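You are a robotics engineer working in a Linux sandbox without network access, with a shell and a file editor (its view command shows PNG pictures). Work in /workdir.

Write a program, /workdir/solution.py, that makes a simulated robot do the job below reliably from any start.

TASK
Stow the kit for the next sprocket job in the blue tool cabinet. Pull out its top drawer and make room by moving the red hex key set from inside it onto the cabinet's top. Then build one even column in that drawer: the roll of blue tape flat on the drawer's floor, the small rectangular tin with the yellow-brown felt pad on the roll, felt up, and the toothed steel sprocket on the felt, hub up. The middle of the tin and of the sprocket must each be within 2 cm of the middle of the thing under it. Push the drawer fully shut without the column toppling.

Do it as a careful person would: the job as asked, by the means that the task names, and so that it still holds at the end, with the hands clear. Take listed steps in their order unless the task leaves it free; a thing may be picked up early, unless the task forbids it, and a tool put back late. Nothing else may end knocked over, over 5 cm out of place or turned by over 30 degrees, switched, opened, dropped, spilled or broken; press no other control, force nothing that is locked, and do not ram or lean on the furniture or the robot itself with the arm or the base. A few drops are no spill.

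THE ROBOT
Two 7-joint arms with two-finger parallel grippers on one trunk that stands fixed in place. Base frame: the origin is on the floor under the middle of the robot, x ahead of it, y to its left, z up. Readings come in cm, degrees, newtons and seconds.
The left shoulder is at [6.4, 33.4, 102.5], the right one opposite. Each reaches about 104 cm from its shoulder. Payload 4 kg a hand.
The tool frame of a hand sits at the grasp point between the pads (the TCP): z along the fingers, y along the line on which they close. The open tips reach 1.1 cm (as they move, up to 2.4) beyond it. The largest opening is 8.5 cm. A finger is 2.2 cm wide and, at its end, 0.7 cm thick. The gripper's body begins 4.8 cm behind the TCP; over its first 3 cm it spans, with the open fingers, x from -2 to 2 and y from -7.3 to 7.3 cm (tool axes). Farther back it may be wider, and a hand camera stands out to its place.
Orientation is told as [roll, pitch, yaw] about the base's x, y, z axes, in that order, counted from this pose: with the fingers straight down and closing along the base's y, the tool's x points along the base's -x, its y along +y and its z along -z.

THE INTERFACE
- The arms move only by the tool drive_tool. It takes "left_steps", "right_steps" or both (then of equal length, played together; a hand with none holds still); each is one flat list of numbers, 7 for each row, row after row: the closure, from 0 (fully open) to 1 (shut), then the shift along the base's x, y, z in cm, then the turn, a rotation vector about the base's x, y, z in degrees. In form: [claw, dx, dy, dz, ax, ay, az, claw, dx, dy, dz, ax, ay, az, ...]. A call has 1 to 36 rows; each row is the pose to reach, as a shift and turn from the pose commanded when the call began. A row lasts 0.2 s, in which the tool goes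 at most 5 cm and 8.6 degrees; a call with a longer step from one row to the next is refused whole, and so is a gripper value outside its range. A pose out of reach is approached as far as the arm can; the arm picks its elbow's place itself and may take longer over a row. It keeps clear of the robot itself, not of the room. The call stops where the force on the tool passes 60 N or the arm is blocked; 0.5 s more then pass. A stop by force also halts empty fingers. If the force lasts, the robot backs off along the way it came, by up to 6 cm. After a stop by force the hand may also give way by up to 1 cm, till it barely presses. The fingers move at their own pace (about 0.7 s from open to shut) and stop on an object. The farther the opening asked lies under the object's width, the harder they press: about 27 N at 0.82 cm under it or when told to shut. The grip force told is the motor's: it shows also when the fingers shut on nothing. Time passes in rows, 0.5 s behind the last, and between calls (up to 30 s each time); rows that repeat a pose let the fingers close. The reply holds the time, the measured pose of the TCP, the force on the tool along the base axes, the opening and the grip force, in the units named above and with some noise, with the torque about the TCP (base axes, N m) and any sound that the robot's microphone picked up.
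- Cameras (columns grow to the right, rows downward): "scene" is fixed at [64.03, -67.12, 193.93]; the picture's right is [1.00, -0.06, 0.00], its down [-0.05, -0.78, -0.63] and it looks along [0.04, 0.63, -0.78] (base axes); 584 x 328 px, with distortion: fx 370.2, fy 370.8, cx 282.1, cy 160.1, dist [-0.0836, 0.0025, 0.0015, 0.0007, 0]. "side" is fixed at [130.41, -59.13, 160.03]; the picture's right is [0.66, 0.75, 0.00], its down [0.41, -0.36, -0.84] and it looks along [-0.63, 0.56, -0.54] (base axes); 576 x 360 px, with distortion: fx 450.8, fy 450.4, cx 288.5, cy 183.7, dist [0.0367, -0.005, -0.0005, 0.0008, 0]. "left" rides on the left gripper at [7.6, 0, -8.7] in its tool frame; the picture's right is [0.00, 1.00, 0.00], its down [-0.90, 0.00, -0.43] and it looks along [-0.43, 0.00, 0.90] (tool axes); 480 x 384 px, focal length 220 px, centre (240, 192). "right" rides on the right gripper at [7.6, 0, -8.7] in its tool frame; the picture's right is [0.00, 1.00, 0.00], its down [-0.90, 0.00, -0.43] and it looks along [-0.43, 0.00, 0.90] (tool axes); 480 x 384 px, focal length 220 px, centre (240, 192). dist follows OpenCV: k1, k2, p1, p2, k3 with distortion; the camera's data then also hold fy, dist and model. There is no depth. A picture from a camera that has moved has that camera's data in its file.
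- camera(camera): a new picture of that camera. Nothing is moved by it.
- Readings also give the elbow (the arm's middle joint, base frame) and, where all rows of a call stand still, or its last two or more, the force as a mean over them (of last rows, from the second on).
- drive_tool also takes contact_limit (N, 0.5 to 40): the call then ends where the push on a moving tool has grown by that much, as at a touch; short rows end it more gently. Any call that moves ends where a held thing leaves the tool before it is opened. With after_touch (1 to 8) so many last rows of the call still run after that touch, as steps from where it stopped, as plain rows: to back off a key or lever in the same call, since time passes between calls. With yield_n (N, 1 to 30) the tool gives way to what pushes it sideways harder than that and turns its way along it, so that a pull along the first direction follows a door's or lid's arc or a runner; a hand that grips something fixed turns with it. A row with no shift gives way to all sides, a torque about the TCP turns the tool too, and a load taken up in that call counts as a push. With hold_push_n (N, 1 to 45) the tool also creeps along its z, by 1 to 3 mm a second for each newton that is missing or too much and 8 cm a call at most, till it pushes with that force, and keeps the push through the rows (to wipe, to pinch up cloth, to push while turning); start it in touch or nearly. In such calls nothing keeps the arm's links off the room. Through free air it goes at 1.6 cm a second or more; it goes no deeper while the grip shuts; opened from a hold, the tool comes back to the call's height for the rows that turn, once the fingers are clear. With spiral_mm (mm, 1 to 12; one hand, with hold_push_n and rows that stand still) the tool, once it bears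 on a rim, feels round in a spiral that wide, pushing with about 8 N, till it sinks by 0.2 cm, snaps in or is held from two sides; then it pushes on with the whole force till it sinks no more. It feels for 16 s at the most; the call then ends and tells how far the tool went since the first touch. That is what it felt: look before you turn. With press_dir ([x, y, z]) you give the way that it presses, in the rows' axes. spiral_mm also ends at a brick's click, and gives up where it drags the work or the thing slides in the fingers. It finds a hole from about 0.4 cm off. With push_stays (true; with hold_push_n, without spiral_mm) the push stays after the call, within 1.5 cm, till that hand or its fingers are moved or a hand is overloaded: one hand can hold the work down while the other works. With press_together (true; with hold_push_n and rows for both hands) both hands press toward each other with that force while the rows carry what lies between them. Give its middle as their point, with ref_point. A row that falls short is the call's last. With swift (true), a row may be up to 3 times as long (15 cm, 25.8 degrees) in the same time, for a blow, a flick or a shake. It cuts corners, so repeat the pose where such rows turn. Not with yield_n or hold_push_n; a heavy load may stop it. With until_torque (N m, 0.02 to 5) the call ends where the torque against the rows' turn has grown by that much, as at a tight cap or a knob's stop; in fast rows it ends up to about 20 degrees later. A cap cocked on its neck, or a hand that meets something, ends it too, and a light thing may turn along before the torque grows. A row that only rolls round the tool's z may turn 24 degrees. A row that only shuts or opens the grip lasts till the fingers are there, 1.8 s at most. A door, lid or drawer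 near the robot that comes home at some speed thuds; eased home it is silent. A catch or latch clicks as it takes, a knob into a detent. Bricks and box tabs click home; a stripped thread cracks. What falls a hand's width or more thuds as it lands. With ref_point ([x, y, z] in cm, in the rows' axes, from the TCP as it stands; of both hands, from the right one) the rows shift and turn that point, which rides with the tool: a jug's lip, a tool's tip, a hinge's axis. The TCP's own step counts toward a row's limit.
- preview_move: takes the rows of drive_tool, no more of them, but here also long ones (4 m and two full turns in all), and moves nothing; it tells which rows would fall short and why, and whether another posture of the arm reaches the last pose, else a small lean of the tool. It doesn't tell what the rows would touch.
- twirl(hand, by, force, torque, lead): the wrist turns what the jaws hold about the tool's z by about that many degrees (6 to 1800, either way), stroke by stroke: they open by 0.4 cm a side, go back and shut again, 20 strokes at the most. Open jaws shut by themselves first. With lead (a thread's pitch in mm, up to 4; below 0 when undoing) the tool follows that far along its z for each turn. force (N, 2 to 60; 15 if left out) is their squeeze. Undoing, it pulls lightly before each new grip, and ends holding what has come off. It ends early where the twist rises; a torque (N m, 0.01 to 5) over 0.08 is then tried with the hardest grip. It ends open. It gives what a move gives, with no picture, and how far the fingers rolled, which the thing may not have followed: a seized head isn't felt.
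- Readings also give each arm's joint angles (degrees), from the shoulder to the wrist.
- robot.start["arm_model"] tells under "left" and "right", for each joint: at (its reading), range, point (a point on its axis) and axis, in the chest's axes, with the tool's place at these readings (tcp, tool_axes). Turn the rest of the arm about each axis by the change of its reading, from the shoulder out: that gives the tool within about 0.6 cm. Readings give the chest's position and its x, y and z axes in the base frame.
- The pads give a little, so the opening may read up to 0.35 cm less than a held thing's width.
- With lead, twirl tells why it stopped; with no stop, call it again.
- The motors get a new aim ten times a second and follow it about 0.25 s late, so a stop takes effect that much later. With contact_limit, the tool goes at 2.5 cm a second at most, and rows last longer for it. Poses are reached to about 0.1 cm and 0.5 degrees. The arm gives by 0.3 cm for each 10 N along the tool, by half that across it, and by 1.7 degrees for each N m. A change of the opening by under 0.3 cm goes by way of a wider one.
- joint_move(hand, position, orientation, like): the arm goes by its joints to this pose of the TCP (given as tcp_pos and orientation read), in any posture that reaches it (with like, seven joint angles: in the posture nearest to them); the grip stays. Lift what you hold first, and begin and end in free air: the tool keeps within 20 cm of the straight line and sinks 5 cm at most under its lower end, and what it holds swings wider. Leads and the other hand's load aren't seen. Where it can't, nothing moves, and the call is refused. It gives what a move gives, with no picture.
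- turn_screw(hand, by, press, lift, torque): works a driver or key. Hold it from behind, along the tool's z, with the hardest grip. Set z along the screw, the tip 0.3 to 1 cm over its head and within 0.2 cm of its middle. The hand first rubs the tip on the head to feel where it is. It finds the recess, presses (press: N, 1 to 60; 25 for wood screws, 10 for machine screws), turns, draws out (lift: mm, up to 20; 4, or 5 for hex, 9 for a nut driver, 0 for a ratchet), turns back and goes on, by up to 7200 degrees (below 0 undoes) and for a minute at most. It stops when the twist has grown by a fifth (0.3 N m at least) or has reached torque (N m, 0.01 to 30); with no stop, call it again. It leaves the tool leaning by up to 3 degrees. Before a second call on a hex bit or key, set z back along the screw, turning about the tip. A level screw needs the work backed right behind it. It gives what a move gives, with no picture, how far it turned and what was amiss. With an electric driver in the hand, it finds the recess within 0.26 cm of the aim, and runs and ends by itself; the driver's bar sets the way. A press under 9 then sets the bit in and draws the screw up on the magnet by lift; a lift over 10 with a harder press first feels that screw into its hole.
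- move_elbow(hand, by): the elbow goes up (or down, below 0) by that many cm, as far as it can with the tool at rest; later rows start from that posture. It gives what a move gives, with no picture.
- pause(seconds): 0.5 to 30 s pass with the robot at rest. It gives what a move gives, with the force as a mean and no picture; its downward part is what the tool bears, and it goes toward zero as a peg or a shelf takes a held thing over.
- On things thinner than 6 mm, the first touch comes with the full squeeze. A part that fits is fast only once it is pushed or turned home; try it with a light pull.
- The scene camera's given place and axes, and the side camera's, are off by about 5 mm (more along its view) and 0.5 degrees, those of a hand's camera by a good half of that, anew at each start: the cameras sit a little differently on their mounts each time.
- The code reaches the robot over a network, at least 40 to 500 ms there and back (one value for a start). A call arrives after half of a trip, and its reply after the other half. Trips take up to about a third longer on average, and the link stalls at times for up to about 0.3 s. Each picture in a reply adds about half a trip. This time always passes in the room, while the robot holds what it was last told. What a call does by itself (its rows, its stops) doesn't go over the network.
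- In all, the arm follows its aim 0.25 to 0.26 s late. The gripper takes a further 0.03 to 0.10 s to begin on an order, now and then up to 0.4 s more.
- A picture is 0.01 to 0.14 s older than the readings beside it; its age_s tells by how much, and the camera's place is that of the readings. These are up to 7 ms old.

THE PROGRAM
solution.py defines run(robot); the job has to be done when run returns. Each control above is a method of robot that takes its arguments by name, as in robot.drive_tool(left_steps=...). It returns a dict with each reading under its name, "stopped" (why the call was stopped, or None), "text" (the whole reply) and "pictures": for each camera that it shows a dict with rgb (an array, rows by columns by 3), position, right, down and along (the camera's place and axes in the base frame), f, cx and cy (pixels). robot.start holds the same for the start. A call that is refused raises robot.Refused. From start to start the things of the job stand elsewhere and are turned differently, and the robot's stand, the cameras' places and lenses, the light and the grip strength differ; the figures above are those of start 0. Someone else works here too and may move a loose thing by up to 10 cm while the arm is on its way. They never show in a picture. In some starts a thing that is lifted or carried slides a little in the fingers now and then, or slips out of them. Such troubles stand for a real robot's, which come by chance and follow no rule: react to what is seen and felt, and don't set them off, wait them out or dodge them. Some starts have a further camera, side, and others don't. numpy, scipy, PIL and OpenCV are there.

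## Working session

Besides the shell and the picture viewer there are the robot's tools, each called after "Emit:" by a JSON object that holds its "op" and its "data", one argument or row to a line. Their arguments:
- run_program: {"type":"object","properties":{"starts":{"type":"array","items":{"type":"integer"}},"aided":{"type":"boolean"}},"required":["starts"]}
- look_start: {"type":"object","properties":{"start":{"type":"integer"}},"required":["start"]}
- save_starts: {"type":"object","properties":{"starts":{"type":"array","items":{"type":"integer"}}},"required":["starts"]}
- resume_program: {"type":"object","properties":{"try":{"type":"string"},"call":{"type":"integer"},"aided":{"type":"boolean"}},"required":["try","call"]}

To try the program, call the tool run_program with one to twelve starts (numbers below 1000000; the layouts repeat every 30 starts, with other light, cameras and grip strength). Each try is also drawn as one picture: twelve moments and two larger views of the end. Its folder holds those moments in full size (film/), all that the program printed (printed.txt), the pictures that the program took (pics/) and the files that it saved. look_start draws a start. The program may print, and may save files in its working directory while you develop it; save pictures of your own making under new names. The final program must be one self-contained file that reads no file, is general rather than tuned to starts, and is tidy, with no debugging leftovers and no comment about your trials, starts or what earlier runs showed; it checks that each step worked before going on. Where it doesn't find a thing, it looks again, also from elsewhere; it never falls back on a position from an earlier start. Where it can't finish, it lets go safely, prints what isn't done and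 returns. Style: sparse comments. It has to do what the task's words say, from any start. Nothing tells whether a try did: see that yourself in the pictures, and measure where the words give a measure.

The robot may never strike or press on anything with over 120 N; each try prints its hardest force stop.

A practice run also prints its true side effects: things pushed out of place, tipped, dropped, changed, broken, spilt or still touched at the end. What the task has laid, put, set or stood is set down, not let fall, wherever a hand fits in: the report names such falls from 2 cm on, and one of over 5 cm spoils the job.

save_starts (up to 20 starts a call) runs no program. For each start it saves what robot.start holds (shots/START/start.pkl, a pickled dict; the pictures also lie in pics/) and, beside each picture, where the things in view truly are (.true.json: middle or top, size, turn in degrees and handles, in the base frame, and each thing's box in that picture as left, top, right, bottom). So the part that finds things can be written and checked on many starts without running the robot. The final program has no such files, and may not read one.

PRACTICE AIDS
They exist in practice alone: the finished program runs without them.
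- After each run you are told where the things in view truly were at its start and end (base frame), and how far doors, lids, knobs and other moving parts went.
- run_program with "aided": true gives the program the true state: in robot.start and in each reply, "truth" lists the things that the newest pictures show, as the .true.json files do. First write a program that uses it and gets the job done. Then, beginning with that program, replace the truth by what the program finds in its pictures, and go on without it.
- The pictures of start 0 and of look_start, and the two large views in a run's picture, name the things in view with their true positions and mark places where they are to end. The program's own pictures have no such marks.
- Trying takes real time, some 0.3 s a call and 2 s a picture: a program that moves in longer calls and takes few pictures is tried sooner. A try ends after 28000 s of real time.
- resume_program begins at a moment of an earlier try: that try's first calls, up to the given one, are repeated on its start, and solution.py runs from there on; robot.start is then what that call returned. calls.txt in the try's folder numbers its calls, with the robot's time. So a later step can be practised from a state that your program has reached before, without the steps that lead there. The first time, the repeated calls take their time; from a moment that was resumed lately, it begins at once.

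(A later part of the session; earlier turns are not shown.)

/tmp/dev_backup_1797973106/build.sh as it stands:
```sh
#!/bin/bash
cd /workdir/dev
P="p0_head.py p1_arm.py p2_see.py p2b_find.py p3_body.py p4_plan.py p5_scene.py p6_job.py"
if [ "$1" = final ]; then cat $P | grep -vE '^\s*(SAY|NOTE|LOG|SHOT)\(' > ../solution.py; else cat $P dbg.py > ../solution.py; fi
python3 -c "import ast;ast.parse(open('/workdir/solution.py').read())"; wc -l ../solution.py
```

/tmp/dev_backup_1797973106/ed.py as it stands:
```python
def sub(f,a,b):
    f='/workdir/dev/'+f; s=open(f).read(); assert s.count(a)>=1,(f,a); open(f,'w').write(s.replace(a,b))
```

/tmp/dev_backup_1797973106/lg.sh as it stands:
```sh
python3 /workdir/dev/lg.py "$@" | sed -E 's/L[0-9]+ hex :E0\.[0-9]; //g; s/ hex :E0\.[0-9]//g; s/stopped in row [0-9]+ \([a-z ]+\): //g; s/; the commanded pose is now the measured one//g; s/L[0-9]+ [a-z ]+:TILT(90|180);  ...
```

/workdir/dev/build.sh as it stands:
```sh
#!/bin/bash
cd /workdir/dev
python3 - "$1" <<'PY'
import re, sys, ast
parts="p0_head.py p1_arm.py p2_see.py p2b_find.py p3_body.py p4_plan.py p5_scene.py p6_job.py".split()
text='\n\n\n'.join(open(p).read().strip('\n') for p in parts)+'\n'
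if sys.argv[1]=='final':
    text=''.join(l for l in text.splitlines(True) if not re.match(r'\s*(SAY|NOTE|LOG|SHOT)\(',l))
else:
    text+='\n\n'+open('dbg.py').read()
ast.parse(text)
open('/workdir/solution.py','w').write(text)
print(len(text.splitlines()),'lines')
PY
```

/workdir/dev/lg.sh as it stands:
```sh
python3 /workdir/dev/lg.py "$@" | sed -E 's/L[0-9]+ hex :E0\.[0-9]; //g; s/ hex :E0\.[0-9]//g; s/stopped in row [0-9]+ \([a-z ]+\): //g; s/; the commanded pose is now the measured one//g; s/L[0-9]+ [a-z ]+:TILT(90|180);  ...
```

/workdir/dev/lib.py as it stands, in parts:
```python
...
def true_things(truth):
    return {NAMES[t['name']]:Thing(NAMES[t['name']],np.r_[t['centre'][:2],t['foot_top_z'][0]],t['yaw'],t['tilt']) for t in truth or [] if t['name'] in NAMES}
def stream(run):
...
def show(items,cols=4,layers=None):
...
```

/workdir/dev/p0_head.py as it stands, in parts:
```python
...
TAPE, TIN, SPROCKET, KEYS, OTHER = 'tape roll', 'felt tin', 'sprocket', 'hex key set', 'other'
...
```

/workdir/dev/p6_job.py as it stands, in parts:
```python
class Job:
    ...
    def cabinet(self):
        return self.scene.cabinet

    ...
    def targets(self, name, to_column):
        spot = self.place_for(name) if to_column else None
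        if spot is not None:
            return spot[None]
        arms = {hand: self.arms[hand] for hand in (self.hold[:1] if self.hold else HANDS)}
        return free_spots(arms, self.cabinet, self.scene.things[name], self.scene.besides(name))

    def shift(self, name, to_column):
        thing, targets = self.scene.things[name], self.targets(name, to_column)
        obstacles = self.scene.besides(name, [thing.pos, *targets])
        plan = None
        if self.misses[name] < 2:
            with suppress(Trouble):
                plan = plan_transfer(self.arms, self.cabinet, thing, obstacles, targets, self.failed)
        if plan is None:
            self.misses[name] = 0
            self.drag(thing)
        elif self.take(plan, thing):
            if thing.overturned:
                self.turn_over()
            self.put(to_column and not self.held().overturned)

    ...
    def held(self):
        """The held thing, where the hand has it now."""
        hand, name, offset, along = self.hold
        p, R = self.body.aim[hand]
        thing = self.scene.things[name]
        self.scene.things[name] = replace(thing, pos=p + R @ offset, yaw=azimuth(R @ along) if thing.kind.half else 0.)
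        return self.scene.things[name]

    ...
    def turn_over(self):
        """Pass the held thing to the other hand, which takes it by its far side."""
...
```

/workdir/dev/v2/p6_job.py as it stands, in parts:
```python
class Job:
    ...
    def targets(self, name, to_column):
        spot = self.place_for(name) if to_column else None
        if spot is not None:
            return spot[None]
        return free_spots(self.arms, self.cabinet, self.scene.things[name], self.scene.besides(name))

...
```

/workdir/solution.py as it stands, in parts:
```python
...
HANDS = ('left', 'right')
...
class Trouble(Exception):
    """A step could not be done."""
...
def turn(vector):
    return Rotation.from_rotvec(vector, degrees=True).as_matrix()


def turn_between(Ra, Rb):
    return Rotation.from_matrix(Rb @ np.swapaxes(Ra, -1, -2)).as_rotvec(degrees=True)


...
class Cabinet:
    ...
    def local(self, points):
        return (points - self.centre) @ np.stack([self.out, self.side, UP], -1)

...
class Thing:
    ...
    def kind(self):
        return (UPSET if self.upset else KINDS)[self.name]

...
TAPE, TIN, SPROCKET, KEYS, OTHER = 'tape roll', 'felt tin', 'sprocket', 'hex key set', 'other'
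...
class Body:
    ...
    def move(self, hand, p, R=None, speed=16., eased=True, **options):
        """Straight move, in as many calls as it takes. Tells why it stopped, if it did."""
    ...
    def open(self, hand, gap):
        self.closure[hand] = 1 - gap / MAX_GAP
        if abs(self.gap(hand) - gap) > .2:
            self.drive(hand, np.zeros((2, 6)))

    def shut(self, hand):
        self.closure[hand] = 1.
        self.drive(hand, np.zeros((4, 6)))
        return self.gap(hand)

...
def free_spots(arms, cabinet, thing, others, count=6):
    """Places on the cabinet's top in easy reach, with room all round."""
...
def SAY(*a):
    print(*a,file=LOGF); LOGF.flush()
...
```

Emit:
{"op": "run_program", "data": {
  "starts": [21,6,9,14,0,29],
  "aided": true
}}

```text
start 21: the program ran to its end; ended at 818 s after 307 calls; force stops 0; side effects: none; picture: runs/019_start21/film.png
truly, at the start (base frame, cm): top tool cabinet drawer middle [56.7, -21.3, 87.2], slid to 0.0 (shut 0.0, open 37.5); tool cabinet top top [63.6, -28.3, 96.0], turned -135.0 degrees; masking tape middle [67.6, -28.7, 97.2], turned -73.0 degrees; oiled felt pad middle [78.8, -16.4, 96.9], turned 163.0 degrees; timing sprocket middle [64.9, -4.8, 97.2], turned -33.0 degrees; socket middle [59.9, -46.2, 97.4], turned -135.0 degrees
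truly, at the end (base frame, cm): top tool cabinet drawer middle [56.7, -21.3, 87.2], slid to -0.0 (shut 0.0, open 37.5); hex key set middle [50.4, -24.9, 97.4], turned 148.0 degrees; tool cabinet top top [63.6, -28.3, 96.0], turned -135.0 degrees; masking tape middle [60.4, -25.0, 86.5], turned -73.0 degrees; oiled felt pad middle [60.3, -25.0, 88.7], turned 94.0 degrees; timing sprocket middle [60.3, -25.1, 90.8], turned -158.0 degrees
truly, parts that move: top tool cabinet drawer slides from 0 (shut) to 375 (open) mm: 0 at the start, 0 to 359.4 on the way, -0 at the end; second tool cabinet drawer slides from 0 (shut) to 375 (open) mm: 0 at the start, 0 to 0 on the way, 0 at the end; third tool cabinet drawer slides from 0 (shut) to 375 (open) mm: 0 at the start, 0 to 0 on the way, 0 at the end; fourth tool cabinet drawer slides from 0 (shut) to 375 (open) mm: 0 at the start, 0 to 0 on the way, 0 at the end
Trying again: the sprocket was not passed on.

start 6: the program ran to its end; ended at 673 s after 271 calls; force stops 0; side effects: none; picture: runs/019_start6/film.png
truly, at the start (base frame, cm): top tool cabinet drawer middle [63.7, 21.3, 87.2], slid to 0.0 (shut 0.0, open 37.5); tool cabinet top top [70.7, 28.3, 96.0], turned -45.0 degrees; masking tape middle [83.2, 10.1, 97.2], turned -135.0 degrees; oiled felt pad middle [59.5, 34.6, 96.9], turned 160.0 degrees; timing sprocket middle [46.8, 28.3, 97.2], turned -52.0 degrees
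truly, at the end (base frame, cm): top tool cabinet drawer middle [63.7, 21.3, 87.2], slid to -0.0 (shut 0.0, open 37.5); hex key set middle [58.4, 48.8, 97.4], turned -179.0 degrees; tool cabinet top top [70.7, 28.3, 96.0], turned -45.0 degrees; masking tape middle [64.5, 27.7, 86.5], turned -137.0 degrees; oiled felt pad middle [64.6, 27.7, 88.7], turned -174.0 degrees; timing sprocket middle [64.5, 27.7, 90.8], turned -67.0 degrees
truly, parts that move: top tool cabinet drawer slides from 0 (shut) to 375 (open) mm: 0 at the start, 0 to 361 on the way, -0 at the end; second tool cabinet drawer slides from 0 (shut) to 375 (open) mm: 0 at the start, 0 to 0 on the way, 0 at the end; third tool cabinet drawer slides from 0 (shut) to 375 (open) mm: 0 at the start, 0 to 0 on the way, 0 at the end; fourth tool cabinet drawer slides from 0 (shut) to 375 (open) mm: 0 at the start, 0 to 0 on the way, 0 at the end
Trying again: no arm can set down the sprocket.

start 9: the program ran to its end; ended at 891 s after 365 calls; force stops 0; side effects: none; picture: runs/019_start9/film.png
truly, at the start (base frame, cm): top tool cabinet drawer middle [70.1, 10.0, 87.2], slid to 0.0 (shut 0.0, open 37.5); tool cabinet top top [80.0, 10.0, 96.0], turned -90.0 degrees; masking tape middle [90.8, -6.0, 97.2], turned -1.0 degrees; oiled felt pad middle [71.4, -13.3, 96.9], turned -155.0 degrees; timing sprocket middle [77.7, 20.3, 97.2], turned -147.0 degrees
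truly, at the end (base frame, cm): top tool cabinet drawer middle [70.1, 10.0, 87.2], slid to -0.0 (shut 0.0, open 37.5); hex key set middle [67.8, 11.0, 97.4], turned -30.0 degrees; tool cabinet top top [80.0, 10.0, 96.0], turned -90.0 degrees; masking tape middle [75.3, 0.3, 86.5], turned 78.0 degrees; oiled felt pad middle [75.3, 0.2, 88.7], turned -67.0 degrees; timing sprocket middle [75.2, 0.1, 90.8], turned 112.0 degrees
truly, parts that move: top tool cabinet drawer slides from 0 (shut) to 375 (open) mm: 0 at the start, 0 to 359.8 on the way, -0 at the end; second tool cabinet drawer slides from 0 (shut) to 375 (open) mm: 0 at the start, 0 to 0 on the way, 0 at the end; third tool cabinet drawer slides from 0 (shut) to 375 (open) mm: 0 at the start, 0 to 0 on the way, 0 at the end; fourth tool cabinet drawer slides from 0 (shut) to 375 (open) mm: 0 at the start, 0 to 0 on the way, 0 at the end
Trying again: the sprocket did not arrive (stopped in row 9 (left hand): the held thing left the tool; the commanded pose is now the measured one).
Trying again: no arm can set down the sprocket.
Trying again: no arm can set down the sprocket.
Trying again: the sprocket did not arrive (stopped in row 22 (left hand): the held thing left the tool; the commanded pose is now the measured one).

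start 14: the program ran to its end; ended at 699 s after 272 calls; force stops 0; side effects: none; picture: runs/019_start14/film.png
truly, at the start (base frame, cm): top tool cabinet drawer middle [56.7, -28.4, 87.2], slid to 0.0 (shut 0.0, open 37.5); tool cabinet top top [63.6, -35.3, 96.0], turned -135.0 degrees; masking tape middle [48.7, -57.9, 97.2], turned -92.0 degrees; oiled felt pad middle [64.1, -43.6, 96.9], turned -16.0 degrees; timing sprocket middle [68.3, -22.2, 97.2], turned 157.0 degrees; socket middle [59.6, -53.5, 97.4], turned -135.0 degrees
truly, at the end (base frame, cm): top tool cabinet drawer middle [56.7, -28.4, 87.2], slid to -0.0 (shut 0.0, open 37.5); hex key set middle [53.0, -29.1, 97.4], turned 50.0 degrees; tool cabinet top top [63.6, -35.3, 96.0], turned -135.0 degrees; masking tape middle [64.4, -27.6, 86.5], turned -92.0 degrees; oiled felt pad middle [64.3, -27.4, 88.7], turned -36.0 degrees; timing sprocket middle [64.5, -27.5, 90.8], turned 142.0 degrees
truly, parts that move: top tool cabinet drawer slides from 0 (shut) to 375 (open) mm: 0 at the start, 0 to 356.6 on the way, -0 at the end; second tool cabinet drawer slides from 0 (shut) to 375 (open) mm: 0 at the start, 0 to 0 on the way, 0 at the end; third tool cabinet drawer slides from 0 (shut) to 375 (open) mm: 0 at the start, 0 to 0 on the way, 0 at the end; fourth tool cabinet drawer slides from 0 (shut) to 375 (open) mm: 0 at the start, 0 to 0 on the way, 0 at the end
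Trying again: no arm can set down the sprocket.

start 0: the program ran to its end; ended at 890 s after 290 calls; force stops 0; side effects: none; picture: runs/019_start0/film.png
truly, at the start (base frame, cm): top tool cabinet drawer middle [70.8, 7.2, 87.2], slid to 0.0 (shut 0.0, open 37.5); tool cabinet top top [77.8, 14.2, 96.0], turned -45.0 degrees; masking tape middle [75.4, 25.2, 97.2], turned 123.0 degrees; oiled felt pad middle [78.2, 3.1, 96.9], turned -10.0 degrees; timing sprocket middle [63.3, 37.5, 97.2], turned 63.0 degrees
truly, at the end (base frame, cm): top tool cabinet drawer middle [70.8, 7.2, 87.2], slid to -0.0 (shut 0.0, open 37.5); hex key set middle [54.3, 20.5, 97.4], turned -177.0 degrees; tool cabinet top top [77.8, 14.2, 96.0], turned -45.0 degrees; masking tape middle [64.4, 20.7, 86.5], turned 122.0 degrees; oiled felt pad middle [64.3, 20.6, 88.7], turned 49.0 degrees; timing sprocket middle [64.3, 20.5, 90.8], turned -113.0 degrees
truly, parts that move: top tool cabinet drawer slides from 0 (shut) to 375 (open) mm: 0 at the start, 0 to 359 on the way, -0 at the end; second tool cabinet drawer slides from 0 (shut) to 375 (open) mm: 0 at the start, 0 to 0 on the way, 0 at the end; third tool cabinet drawer slides from 0 (shut) to 375 (open) mm: 0 at the start, 0 to 0 on the way, 0 at the end; fourth tool cabinet drawer slides from 0 (shut) to 375 (open) mm: 0 at the start, 0 to 0 on the way, 0 at the end
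Trying again: no arm can set down the sprocket.
Trying again: the felt tin was not gripped.
Trying again: the felt tin was not gripped.

start 29: the program ran to its end; ended at 665 s after 239 calls; force stops 0; side effects: none; picture: runs/019_start29/film.png
truly, at the start (base frame, cm): top tool cabinet drawer middle [60.1, 25.0, 87.2], slid to 0.0 (shut 0.0, open 37.5); tool cabinet top top [70.0, 25.0, 96.0], turned -90.0 degrees; masking tape middle [54.1, 0.6, 97.2], turned 168.0 degrees; oiled felt pad middle [80.6, 23.9, 96.9], turned 13.0 degrees; timing sprocket middle [69.0, 39.7, 97.2], turned -151.0 degrees; socket middle [85.1, 3.0, 97.4], turned -90.0 degrees
truly, at the end (base frame, cm): top tool cabinet drawer middle [60.1, 25.0, 87.2], slid to -0.0 (shut 0.0, open 37.5); hex key set middle [58.5, 22.2, 97.4], turned 126.0 degrees; tool cabinet top top [70.0, 25.0, 96.0], turned -90.0 degrees; masking tape middle [62.9, 10.9, 86.5], turned 168.0 degrees; oiled felt pad middle [63.0, 10.9, 88.7], turned 29.0 degrees; timing sprocket middle [63.0, 10.9, 90.8], turned -168.0 degrees
truly, parts that move: top tool cabinet drawer slides from 0 (shut) to 375 (open) mm: 0 at the start, 0 to 311.6 on the way, -0 at the end; second tool cabinet drawer slides from 0 (shut) to 375 (open) mm: 0 at the start, 0 to 0 on the way, 0 at the end; third tool cabinet drawer slides from 0 (shut) to 375 (open) mm: 0 at the start, 0 to 0 on the way, 0 at the end; fourth tool cabinet drawer slides from 0 (shut) to 375 (open) mm: 0 at the start, 0 to 0 on the way, 0 at the end
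Trying again: no arm can set down the sprocket.
```

```bash
cd /workdir/dev && W=330 ./lg.sh '019*' | sed -E 's/(felt|spro)!?:(TILT1[78][0-9]|E1\.9|E2\.[3-5])//g; s/ +/ /g; s/L[0-9]+ ?; ?//g; s/FLIPPED.{0,150}/FLIPPED /'
```

```text
== 019_start0
 ('tape roll', True) TAKE left 1.39 tilt 15.0 L15 -felt! -spro!; L17 +spro![30.9, -10.8, 87.7]m1.55 spro!:E0.7 ; L18 spro!:E0.9 ; SET 0.05 L19 spro!:E0.8 ; 
 ('sprocket', False) TAKE left 1.8 tilt 0.0 L20 spro!:E0.7 ; L21 spro!:E0.7 ; HAND OVER right 4.88 TROUBLE no arm can set down the sprocket L22 +spro[30.5, -10.6, 87.7]m0.99 spro:E0.6 -spro!; 
 ('sprocket', False) TAKE left 1.75 tilt 0.0 L23 spro:E0.6; L24 spro:E0.6; L25 spro:E0.8; L26 spro:E0.7; SET 0.66 
 ('felt tin', True) L28 +felt![30.8, -10.5, 85.2]m0.96 ; 
 ('felt tin', True) TAKE right 1.11 tilt 0.0 MISSED 
 ('felt tin', True) TAKE right 1.14 tilt 0.0 MISSED 
 ('felt tin', True) DRAG L36 ~felt![30.6, -10.8, 85.2]>[29.4, -15.3, 85.2] ; 
 ('felt tin', True) TAKE right 0.2 tilt 35.0 HAND OVER left 4.87558857926062 L39 felt:E0.6 -felt!; SET 0.44 
 ('sprocket', True) TAKE left 1.7 tilt 0.0 SET 0.02 <heard: click> shut True 0.10186525301817284
== 019_start14
 ('tape roll', True) TAKE right 1.81 tilt 0.0 L18 -felt! -spro!; SET 0.03 
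 ('felt tin', True) L23 +felt![36.7, 13.6, 85.2]m0.97 +spro![33.4, -19.8, 85.2]m1.99 ; 
 ('sprocket', False) TAKE right 1.7 tilt 0.0 HAND OVER left 5.0 TROUBLE no arm can set down the sprocket L26 +spro[31.0, -4.3, 85.2]m2.04 -spro!; 
 ('sprocket', False) TAKE right 1.9 tilt 0.0 SET 0.09 
 ('felt tin', True) TAKE left 1.53 tilt 0.0 HAND OVER right 4.176581579781785 L34 -felt!; SET 0.06 
 ('sprocket', True) TAKE right 1.87 tilt 0.0 L38 ~spro[9.9, 16.8, 96.0]>[1.3, 18.7, 96.0]; GONE 
 ('sprocket', True) TAKE right 1.84 tilt 0.0 SET 0.03 <heard: click> shut True 0.21376428252035662
== 019_start21
 drive l t421.1 p[50.59, 5.92, 103.35] o[0.2, -0.1, -74.9] STOP the held thing left the tool heard: thud
 TROUBLE the sprocket did not arrive (the held thing left the tool) L23 felt!:E0.6 +spro[37.4, -1.7, 85.2]m0.83 -spro!; TAKE right 1.88 tilt 0.0 L24 felt!:E0.6 ; L25 felt!:E0.6 ; HAND OVER left 4.498852399449191 L26 felt!:E0.6 -spro; L27 felt!:E0.6 
 ('tape roll', True) TAKE right 1.7 tilt 0.0 L29 -felt! -spro!; SET 0.03 L33 +felt![36.4, 14.4, 85.2]m0.91; 
 ('felt tin', True) TAKE left 1.55 tilt 0.0 HAND OVER right 4.256229411477928 L36 -felt!; SET 0.05 
 ('sprocket', True) L39 +spro![46.7, -17.2, 87.7]m1.03 spro!:E3.2 ; 
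 ('sprocket', True) TAKE left 1.94 tilt 0.0 L40 ~spro![46.7, -17.2, 87.7]>[45.8, -19.5, 87.7] spro!:E2.7 ; GONE 
 ('sprocket', True) TAKE left 1.93 tilt 0.0 L41 spro!:E2.7 ; GONE 
 ('sprocket', True) TAKE left 1.93 tilt 0.0 HAND OVER right 4.8509803315654025 L45 -spro!; SET 0.09 <heard: click> shut True 0.11083458146365201
== 019_start29
 ('tape roll', True) TAKE left 1.88 tilt 0.0 L16 -felt -spro!; L19 +spro![28.9, 10.5, 85.2]m1.86; SET 0.09 
 ('sprocket', False) TAKE left 1.79 tilt 0.0 HAND OVER right 4.433955668771433 TROUBLE no arm can set down the sprocket L23 +spro[29.0, 10.7, 85.2]m1.2 -spro!; 
 ('sprocket', False) TAKE left 1.79 tilt 0.0 L26 ~othe1[-3.6, -1.3, 96.0]>[-1.5, -4.4, 96.0]; L27 hex:E0.6; SET 0.06 L28 ~othe1[-1.5, -4.4, 96.0]>[-3.0, -2.6, 96.0]; 
 ('felt tin', True) L29 +felt[-7.2, -5.1, 96.0]m0.95 -othe1; 
 ('felt tin', True) TAKE left 1.3 tilt 25.0 SET -0.02 
 ('sprocket', True) TAKE left 1.88 tilt 0.0 SET 0.14 <heard: click> shut True 0.20210016018198557
== 019_start6
 ('tape roll', True) TAKE left 1.11 tilt 35.0 L20 -felt! -spro!; L22 +felt![35.6, 13.8, 85.2]m0.96 +spro![36.5, -17.7, 85.2]m2.02; SET -0.06 
 ('sprocket', False) TAKE left 1.92 tilt 0.0 HAND OVER right 4.622880558850833 TROUBLE no arm can set down the sprocket L27 +spro[41.0, -4.3, 87.7]m1.11 -spro!; 
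 ('sprocket', False) TAKE left 1.9 tilt 0.0 SET 0.04 
 ('felt tin', True) TAKE right 1.54 tilt 0.0 HAND OVER left 4.244393220938951 L35 -felt!; SET 0.08 
 ('sprocket', True) TAKE left 1.9 tilt 0.0 SET 0.12 <heard: click> shut True -0.012089715361834405
== 019_start9
 ('tape roll', True) TAKE right 0.66 tilt 45.0 L22 -spro! -felt!; L24 +spro![48.4, 20.7, 85.2]m2.31 ; SET 0.08 
 ('sprocket', False) TAKE left 1.36 tilt 15.0 
 drive l t444.9 p[31.38, -10.73, 98.91] o[-0.7, 15.0, 45.1]STOP the held thing left the tool
 TROUBLE the sprocket did not arrive (the held thing left the tool) 
 ('sprocket', False) TAKE left 1.33 tilt 15.0 HAND OVER right 4.687796708534597 TROUBLE no arm can set down the sprocket L32 +spro[30.8, 7.6, 85.2]m2.28 -spro!; 
 ('sprocket', False) TAKE left 1.6 tilt 15.0 L35 +othe1[15.3, -22.9, 96.0]m0.0; SET 1.88 L37 spro:E0.6 +felt![12.3, -22.8, 96.0]m0.96 -othe1; TROUBLE no arm can set down the sprocket 
 ('felt tin', True) TAKE left 0.94 tilt 15.0 HAND OVER right 4.494789583284729 L41 felt:E1.2 -felt!; L42 felt:E1.3; SET 0.89 
 ('sprocket', True) TAKE left 1.35 tilt 25.0 
 drive l t723.5 p[54.71, 25.52, 104.19] o[0.0, 25.1, -179.9STOP the held thing left the tool heard: thud
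 TROUBLE the sprocket did not arrive (the held thing left the tool) 
 ('sprocket', False) TAKE left 1.64 tilt 15.0 SET -0. 
 ('felt tin', True) TAKE left 2.0 tilt 0.0 SET 0.01 
 ('sprocket', True) TAKE left 1.57 tilt 15.0 L61 spro:E0.6; SET 0.51 <heard: click> shut True -0.048218086115373225
```

```bash
cd /workdir/dev && grep -B7 -m2 'MISSED' ../runs/019_start0/log.txt | cut -c1-210 | grep -v '^LOOK'; echo; awk '/HAND OVER/{n++} n==4' ../runs/019_start9/log.txt | head -22 | cut -c1-250; python3 - <<'EOF'
from lib import *
S=stream('019_start9')
for i in (39,40,41,42,43):
    r=S[i]; T=true_things(r['truth']); est=[t for t in r['things'] if t.name==TIN]
    print(i, T.get(TIN), est and est[0].pos)
show([('019_start0',(30,31,32)),('019_start9',(40,41,42))],cols=3)
EOF
```

```text
MOVE ('felt tin', True)
TAKE right 1.11 tilt 0.0
  swing r t609.7 p[46.94, 1.03, 108.04] o[0.0, 0.1, -29.7] F[0.5, -0.9, 0.3] w8.48 g0.1 q[38, 31, -4, 58, 2, 91, 110] 
  drive r t611.8 p[46.9, 1.03, 98.53] o[0.0, 0.1, -29.8] F[-0.4, 0.0, 0.8] w8.48 g0.0 q[38, 33, -2, 72, 1, 75, 110] 
  drive r t614.6 p[46.69, 1.06, 90.61] o[0.0, 0.1, -29.8] F[0.8, 0.1, -0.2] w8.48 g0.0 q[38, 37, -3, 81, 2, 62, 109] 
MISSED
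--
TAKE right 1.14 tilt 0.0
  drive r t624.3 p[46.66, 1.02, 108.05] o[0.1, 0.1, -29.8] F[-0.4, -0.2, -0.1] w8.48 g0.0 q[38, 31, -3, 58, 1, 91, 110] 
  swing r t634.4 p[46.74, 1.1, 108.03] o[-0.1, 0.0, 150.1] F[0.2, 0.6, 0.3] w8.48 g0.1 q[40, 31, 0, 58, 0, 91, -70] 
  drive r t636.5 p[46.67, 1.05, 98.52] o[0.0, 0.0, 150.1] F[0.4, 0.2, 0.6] w8.48 g0.1 q[40, 33, 0, 73, 0, 74, -70] 
  drive r t639.4 p[46.9, 1.11, 90.58] o[-0.1, 0.0, 150.1] F[0.0, -0.1, 1.4] w8.48 g0.0 q[40, 37, 0, 80, 0, 62, -69] 
MISSED

HAND OVER right 4.494789583284729
  drive l t629.6 p[48.41, 3.85, 111.97] o[-54.4, 64.9, 41.5] F[-0.3, -0.1, -2.9] w6.99 g23.3 q[-24, 25, -31, 112, -79, 62, 152] 
  swing r t634.8 p[50.32, -17.25, 113.98] o[-0.3, 0.2, 113.2] F[0.5, -0.5, -0.6] w8.46 g0.0 q[19, 22, -1, 62, 1, 96, -87] 
  drive r t639.2 p[49.67, -5.31, 109.98] o[-89.6, -69.6, -177.3] F[0.4, -0.1, -0.1] w8.46 g0.0 q[-17, 41, -19, 104, -78, 83, -18] 
  drive r t643.6 p[49.25, 1.73, 109.97] o[-89.7, -69.6, -177.3] F[1.2, 0.1, 0.4] w8.46 g0.1 q[-9, 41, -20, 104, -85, 77, -16] 
  drive r t645.6 p[49.5, 1.28, 109.87] o[-89.4, -69.7, -177.7] F[1.1, -6.2, 1.1] w6.99 g22.6 q[-9, 41, -20, 104, -85, 77, -17] 
  drive l t646.9 p[48.43, 3.8, 112.04] o[-55.1, 65.1, 40.8] F[0.1, 0.2, 0.2] w8.55 g0.1 q[-24, 25, -32, 112, -79, 62, 152] 
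  drive l t648.9 p[47.44, 10.6, 113.73] o[-55.1, 65.0, 40.8] F[-0.2, -0.3, -0.7] w8.55 g0.0 q[-33, 22, -28, 111, -72, 72, 149] 
  drive l t653.3 p[48.17, 22.72, 113.98] o[-0.1, -15.0, 73.1] F[-0.2, -0.1, 0.1] w8.55 g0.1 q[10, 18, -22, 70, 21, 96, 78] 
  swing l t658.2 p[8.63, 62.87, 119.0] o[0.0, 10.3, -95.0] F[0.0, 0.0, 0.4] w8.55 g0.1 q[-79, -9, 5, 89, 1, 90, -1] 
  drive r t663.4 p[49.26, 2.72, 102.63] o[0.1, -0.3, 113.1] F[0.3, 0.5, 0.4] w6.99 g22.4 q[43, 36, 8, 59, -5, 85, -103] 
  drive r t664.4 p[49.26, 2.73, 102.61] o[0.1, -0.3, 113.1] F[-0.3, 0.0, -0.3] w6.99 g22.7 q[43, 36, 8, 59, -5, 85, -103] 
  drive r t666.9 p[39.24, 5.24, 102.64] o[0.1, -0.3, 113.1] F[-0.7, -0.2, 0.1] w6.99 g22.9 q[53, 28, 7, 73, -3, 79, -113] 
LOOK 41 | tape [41.   9.9 85.2] y0 m0.96 s0.59 E0.1 | hex  [11.7 -0.6 96. ] y-30 m0.96 s0.54 | felt [ 40.6   5.8 100.7] y-67 m0.89 s0.98 E1.2 | spro [  3.6 -17.7  96. ] y0 m1.56 s1.00 E0.2 | othe [-9.4 25.1 96. ] y0 m0.00 s0.96 
  drive r t668.7 p[38.79, 1.14, 102.59] o[0.0, 0.2, 113.1] F[1.0, -0.2, 0.0] w6.99 g22.6 q[51, 24, 7, 80, -3, 76, -110] 
  drive r t670.9 p[38.77, 1.09, 93.1] o[0.0, 0.1, 113.1] F[0.3, -0.2, -0.5] w6.99 g22.7 q[50, 28, 7, 91, -4, 61, -110] 
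LOOK 42 | tape [41.   9.9 85.2] y0 m0.96 s0.59 E0.1 | hex  [11.7 -0.6 96. ] y-30 m0.96 s0.54 | felt [41.  10.  91.2] y-67 m0.87 s0.98 E1.3 | spro [  3.6 -17.7  96. ] y0 m1.56 s1.00 E0.2 | othe [-9.4 25.1 96. ] y0 m0.00 s0.96 
  drive r t672.3 p[38.76, 1.2, 93.08] o[0.1, 0.1, 113.2] F[-0.2, 0.1, 1.2] w6.99 g23.0 q[50, 28, 7, 91, -4, 61, -110] 
  drive r t675.7 p[38.83, 1.26, 90.5] o[-0.3, 0.3, 113.1] F[0.2, 0.1, 0.2] w6.99 g22.4 q[51, 30, 7, 94, -4, 56, -110] STOP stopped in row 14 (right hand): the force on the tool changed by as much as was asked; the commanded pose now lies on the row's
  drive r t677.2 p[38.82, 1.24, 90.49] o[-0.2, -0.1, 113.1] F[-0.6, -1.3, 0.8] w6.99 g22.7 q[50, 30, 6, 94, -4, 56, -109] STOP stopped in row 4 (right hand): the force on the tool changed by as much as was asked; the commanded pose now lies on the ro
SET True [0.03 0.02 0.89]
  drive r t679.1 p[38.79, 1.25, 90.39] o[-0.2, -0.1, 113.1] F[-0.6, 0.2, 0.5] w8.54 g0.1 q[50, 30, 6, 94, -4, 56, -109] 
39 Thing(name='felt tin', pos=array([67.7, 33.3, 96. ]), yaw=43.0, match=180, seen=0.0, upset=False) [67.64 33.08 96.  ]
40 Thing(name='felt tin', pos=array([67.7, 33.3, 96. ]), yaw=43.0, match=180, seen=0.0, upset=False) [67.54 33.08 96.  ]
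41 Thing(name='felt tin', pos=array([39.3,  5.1, 99.7]), yaw=-67.0, match=1, seen=0.0, upset=False) [ 39.29   4.42 100.7 ]
42 Thing(name='felt tin', pos=array([38.8,  1. , 90.2]), yaw=-67.0, match=1, seen=0.0, upset=False) [38.89  0.22 91.2 ]
43 Thing(name='felt tin', pos=array([38.9,  1.1, 87.7]), yaw=-67.0, match=0, seen=0.0, upset=False) [38.69  1.12 87.7 ]
```

View /workdir/pics/z.png

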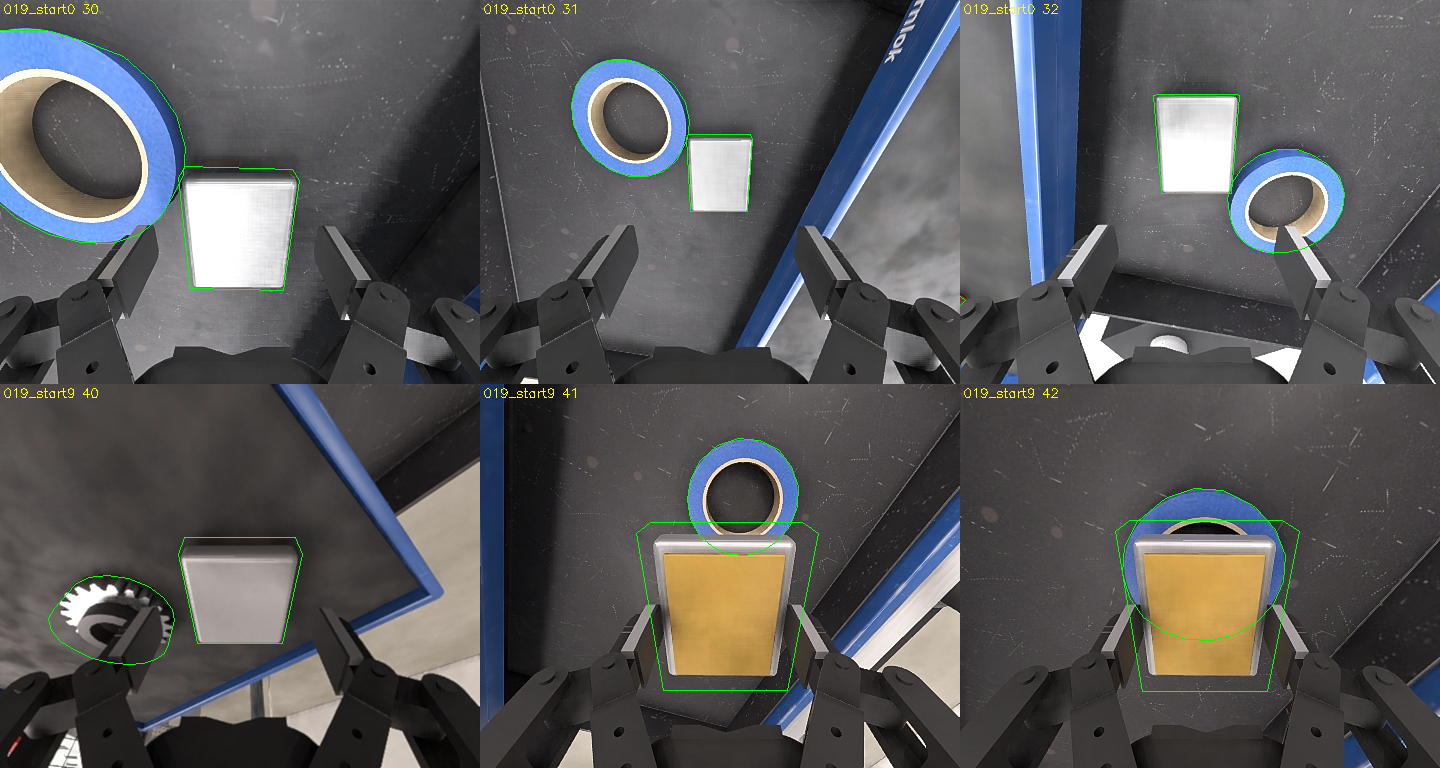

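```bash
cd /workdir/dev && cat > /tmp/e6.py <<'EOF'
import sys,re; sys.path.insert(0,'/workdir/dev')
from ed import sub
sub('p6_job.py', """        arms = {hand: self.arms[hand] for hand in (self.hold[:1] if self.hold else HANDS)}
        return free_spots(arms, self.cabinet,""", """        return free_spots(self.arms, self.cabinet,""")
sub('p6_job.py', "            if thing.overturned:\n                self.turn_over()", "            if to_column and thing.overturned:\n                self.turn_over()")
EOF
python3 /tmp/e6.py; cat > dbg_rim.py <<'EOF'

_rng=np.random.default_rng(); _drops=[]
_carry=Job.carry
def _dropping(self,hand,p,R,look=False):
    p0,R0=self.body.aim[hand]; name=self.hold[1]
    fs=np.linspace(0,1,60); us=[]
    for f in fs: us.append(self.cabinet.local(p0+f*(p-p0)+turn(f*turn_between(R0,R))@R0@self.hold[2])[0])
    want=_rng.uniform(*DROP_U); i=np.argmin(np.abs(np.array(us)-want)); f=fs[i]
    if abs(us[i]-want)<.6 and abs(p[2]-p0[2])<2 and name in DROP_NAMES and _drops.count(name)<DROP_MAX and us[-1]>us[0]:
        _drops.append(name); self.body.move(hand,p0+f*(p-p0),turn(f*turn_between(R0,R))@R0,speed=11)
        SAY('DROP',name,self.cabinet.local(self.held().pos))
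        self.body.open(hand,min(self.held().kind.grip+1.2,8.5)); self.body.shut(hand)
        raise Trouble('dropped')
    return _carry(self,hand,p,R,look)
Job.carry=_dropping
DROP_U,DROP_MAX,DROP_NAMES=(20,27),2,(TIN,SPROCKET)
EOF
./build.sh; cat dbg_rim.py >> ../solution.py
```

```text
1663 lines
```

Emit:
{"op": "run_program", "data": {
  "starts": [32,33,34,37,38,40],
  "aided": true
}}

```text
start 32: the program ran to its end; ended at 1806 s after 448 calls; force stops 0; side effects: oil pad tipped; oil pad was dropped, not set down; picture: runs/020_start32/film.png
truly, at the start (base frame, cm): top tool cabinet drawer middle [63.7, -21.3, 87.2], slid to 0.0 (shut 0.0, open 37.5); tool cabinet top top [70.7, -28.3, 96.0], turned -135.0 degrees; masking tape middle [59.8, -35.1, 97.2], turned 43.0 degrees; oiled felt pad middle [63.0, -21.1, 96.9], turned 117.0 degrees; timing sprocket middle [67.6, -8.5, 97.2], turned 21.0 degrees; socket middle [57.8, -46.4, 97.4], turned -135.0 degrees
truly, at the end (base frame, cm): top tool cabinet drawer middle [38.3, 4.1, 87.2], slid to 35.95 (shut 0.0, open 37.5); hex key set middle [68.8, -47.2, 97.4], turned 14.0 degrees; tool cabinet top top [70.7, -28.3, 96.0], turned -135.0 degrees; masking tape middle [39.0, -2.3, 86.5], turned 43.0 degrees; top tool cabinet drawer inside top [44.7, -2.2, 85.2], turned -135.0 degrees; oiled felt pad middle [45.4, -9.8, 88.7], turned 3.0 degrees; timing sprocket middle [67.6, -8.5, 97.2], turned 21.0 degrees
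truly, parts that move: top tool cabinet drawer slides from 0 (shut) to 375 (open) mm: 0 at the start, 0 to 359.5 on the way, 359.5 at the end; second tool cabinet drawer slides from 0 (shut) to 375 (open) mm: 0 at the start, 0 to 0 on the way, 0 at the end; third tool cabinet drawer slides from 0 (shut) to 375 (open) mm: 0 at the start, 0 to 0 on the way, 0 at the end; fourth tool cabinet drawer slides from 0 (shut) to 375 (open) mm: 0 at the start, 0 to 0 on the way, 0 at the end
Trying again: dropped.
Trying again: dropped.
Stopped: the felt tin is nowhere to be seen.
Not done: build the column; shut the drawer

start 33: the program ran to its end; ended at 529 s after 228 calls; force stops 0; side effects: none; picture: runs/020_start33/film.png
truly, at the start (base frame, cm): top tool cabinet drawer middle [56.7, -21.3, 87.2], slid to 0.0 (shut 0.0, open 37.5); tool cabinet top top [63.6, -28.3, 96.0], turned -135.0 degrees; masking tape middle [43.6, -29.3, 97.2], turned -133.0 degrees; oiled felt pad middle [72.7, -34.8, 96.9], turned -131.0 degrees; timing sprocket middle [56.2, -11.5, 97.2], turned -16.0 degrees
truly, at the end (base frame, cm): top tool cabinet drawer middle [56.7, -21.3, 87.2], slid to -0.0 (shut 0.0, open 37.5); hex key set middle [58.8, -27.8, 97.4], turned 15.0 degrees; tool cabinet top top [63.6, -28.3, 96.0], turned -135.0 degrees; masking tape middle [60.3, -24.8, 86.5], turned -134.0 degrees; oiled felt pad middle [60.6, -24.5, 88.7], turned -117.0 degrees; timing sprocket middle [60.7, -24.6, 90.8], turned -13.0 degrees
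truly, parts that move: top tool cabinet drawer slides from 0 (shut) to 375 (open) mm: 0 at the start, 0 to 358.8 on the way, -0 at the end; second tool cabinet drawer slides from 0 (shut) to 375 (open) mm: 0 at the start, 0 to 0 on the way, 0 at the end; third tool cabinet drawer slides from 0 (shut) to 375 (open) mm: 0 at the start, 0 to 0 on the way, 0 at the end; fourth tool cabinet drawer slides from 0 (shut) to 375 (open) mm: 0 at the start, 0 to 0 on the way, 0 at the end
Trying again: dropped.
Trying again: dropped.
Trying again: the felt tin did not arrive (stopped in row 9 (right hand): the held thing left the tool; the commanded pose is now the measured one).
Trying again: dropped.
Trying again: dropped.

start 34: the program ran to its end; ended at 544 s after 206 calls; force stops 0; side effects: oil pad was dropped, not set down; sprocket1 was dropped, not set down; picture: runs/020_start34/film.png
truly, at the start (base frame, cm): top tool cabinet drawer middle [53.1, -17.8, 87.2], slid to 0.0 (shut 0.0, open 37.5); tool cabinet top top [60.1, -24.7, 96.0], turned -135.0 degrees; masking tape middle [56.8, -35.7, 97.2], turned -156.0 degrees; oiled felt pad middle [38.6, -33.2, 96.9], turned 140.0 degrees; timing sprocket middle [69.2, -23.5, 97.2], turned -147.0 degrees; socket middle [47.3, -51.7, 97.4], turned -135.0 degrees; second tool cabinet drawer middle [53.1, -17.8, 77.9], slid to 0.0 (shut 0.0, open 37.5)
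truly, at the end (base frame, cm): top tool cabinet drawer middle [53.1, -17.8, 87.2], slid to -0.0 (shut 0.0, open 37.5); hex key set middle [52.3, -15.9, 97.4], turned 51.0 degrees; tool cabinet top top [60.1, -24.7, 96.0], turned -135.0 degrees; masking tape middle [55.6, -20.6, 86.5], turned -155.0 degrees; oiled felt pad middle [55.4, -20.4, 88.7], turned 108.0 degrees; timing sprocket middle [55.4, -20.4, 90.8], turned 79.0 degrees
truly, parts that move: top tool cabinet drawer slides from 0 (shut) to 375 (open) mm: 0 at the start, 0 to 330.6 on the way, -0 at the end; second tool cabinet drawer slides from 0 (shut) to 375 (open) mm: 0 at the start, 0 to 0 on the way, 0 at the end; third tool cabinet drawer slides from 0 (shut) to 375 (open) mm: 0 at the start, 0 to 0 on the way, 0 at the end; fourth tool cabinet drawer slides from 0 (shut) to 375 (open) mm: 0 at the start, 0 to 0 on the way, 0 at the end
Trying again: dropped.
Trying again: dropped.

start 37: the program ran to its end; ended at 510 s after 208 calls; force stops 0; side effects: none; picture: runs/020_start37/film.png
truly, at the start (base frame, cm): top tool cabinet drawer middle [60.2, -17.8, 87.2], slid to 0.0 (shut 0.0, open 37.5); tool cabinet top top [67.2, -24.7, 96.0], turned -135.0 degrees; masking tape middle [55.6, -32.0, 97.2], turned 117.0 degrees; oiled felt pad middle [65.4, -7.3, 96.9], turned -65.0 degrees; timing sprocket middle [85.6, -10.5, 97.2], turned -29.0 degrees; socket middle [63.8, -42.3, 97.4], turned -135.0 degrees
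truly, at the end (base frame, cm): top tool cabinet drawer middle [60.2, -17.8, 87.2], slid to -0.0 (shut 0.0, open 37.5); hex key set middle [56.5, -18.7, 97.4], turned 61.0 degrees; tool cabinet top top [67.2, -24.7, 96.0], turned -135.0 degrees; masking tape middle [60.9, -24.5, 86.5], turned 118.0 degrees; oiled felt pad middle [61.0, -24.3, 88.7], turned -104.0 degrees; timing sprocket middle [61.0, -24.0, 90.8], turned -28.0 degrees
truly, parts that move: top tool cabinet drawer slides from 0 (shut) to 375 (open) mm: 0 at the start, 0 to 359.1 on the way, -0 at the end; second tool cabinet drawer slides from 0 (shut) to 375 (open) mm: 0 at the start, 0 to 0 on the way, 0 at the end; third tool cabinet drawer slides from 0 (shut) to 375 (open) mm: 0 at the start, 0 to 0 on the way, 0 at the end; fourth tool cabinet drawer slides from 0 (shut) to 375 (open) mm: 0 at the start, 0 to 0 on the way, 0 at the end
Trying again: dropped.
Trying again: dropped.

start 38: the program ran to its end; ended at 606 s after 251 calls; force stops 0; side effects: none; picture: runs/020_start38/film.png
truly, at the start (base frame, cm): top tool cabinet drawer middle [60.2, -24.8, 87.2], slid to 0.0 (shut 0.0, open 37.5); tool cabinet top top [67.2, -31.8, 96.0], turned -135.0 degrees; masking tape middle [45.5, -48.6, 97.2], turned -22.0 degrees; oiled felt pad middle [73.3, -25.0, 96.9], turned -36.0 degrees; timing sprocket middle [75.0, -3.1, 97.2], turned -26.0 degrees; socket middle [61.7, -51.4, 97.4], turned -135.0 degrees
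truly, at the end (base frame, cm): top tool cabinet drawer middle [60.2, -24.8, 87.2], slid to -0.0 (shut 0.0, open 37.5); hex key set middle [52.6, -29.8, 97.4], turned -46.0 degrees; tool cabinet top top [67.2, -31.8, 96.0], turned -135.0 degrees; masking tape middle [61.9, -29.2, 86.5], turned -10.0 degrees; oiled felt pad middle [61.8, -29.2, 88.7], turned -40.0 degrees; timing sprocket middle [62.0, -29.3, 90.8], turned -171.0 degrees
truly, parts that move: top tool cabinet drawer slides from 0 (shut) to 375 (open) mm: 0 at the start, 0 to 358.5 on the way, -0 at the end; second tool cabinet drawer slides from 0 (shut) to 375 (open) mm: 0 at the start, 0 to 0 on the way, 0 at the end; third tool cabinet drawer slides from 0 (shut) to 375 (open) mm: 0 at the start, 0 to 0 on the way, 0 at the end; fourth tool cabinet drawer slides from 0 (shut) to 375 (open) mm: 0 at the start, 0 to 0 on the way, 0 at the end
Trying again: the hex key set did not arrive (stopped in row 10 (right hand): the held thing left the tool; the commanded pose is now the measured one).
Trying again: dropped.
Trying again: dropped.
Trying again: dropped.
Trying again: the sprocket was not gripped.
Trying again: the sprocket was not gripped.

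start 40: the program ran to its end; ended at 548 s after 213 calls; force stops 0; side effects: oil pad was dropped, not set down; sprocket1 was dropped, not set down; picture: runs/020_start40/film.png
truly, at the start (base frame, cm): top tool cabinet drawer middle [60.2, -17.8, 87.2], slid to 0.0 (shut 0.0, open 37.5); tool cabinet top top [67.2, -24.7, 96.0], turned -135.0 degrees; masking tape middle [47.1, -41.0, 97.2], turned -109.0 degrees; oiled felt pad middle [71.9, -13.8, 96.9], turned -13.0 degrees; timing sprocket middle [70.1, 3.1, 97.2], turned 150.0 degrees; socket middle [65.7, -40.4, 97.4], turned -135.0 degrees; second tool cabinet drawer middle [60.2, -17.8, 77.9], slid to 0.0 (shut 0.0, open 37.5)
truly, at the end (base frame, cm): top tool cabinet drawer middle [60.2, -17.8, 87.2], slid to -0.0 (shut 0.0, open 37.5); hex key set middle [49.2, -25.6, 97.4], turned 179.0 degrees; tool cabinet top top [67.2, -24.7, 96.0], turned -135.0 degrees; masking tape middle [61.1, -24.4, 86.5], turned -109.0 degrees; oiled felt pad middle [61.3, -24.4, 88.7], turned -94.0 degrees; timing sprocket middle [61.4, -24.4, 90.8], turned 133.0 degrees
truly, parts that move: top tool cabinet drawer slides from 0 (shut) to 375 (open) mm: 0 at the start, 0 to 359.5 on the way, -0 at the end; second tool cabinet drawer slides from 0 (shut) to 375 (open) mm: 0 at the start, 0 to 0 on the way, 0 at the end; third tool cabinet drawer slides from 0 (shut) to 375 (open) mm: 0 at the start, 0 to 0 on the way, 0 at the end; fourth tool cabinet drawer slides from 0 (shut) to 375 (open) mm: 0 at the start, 0 to 0 on the way, 0 at the end
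Trying again: dropped.
Trying again: dropped.
Trying again: dropped.
```

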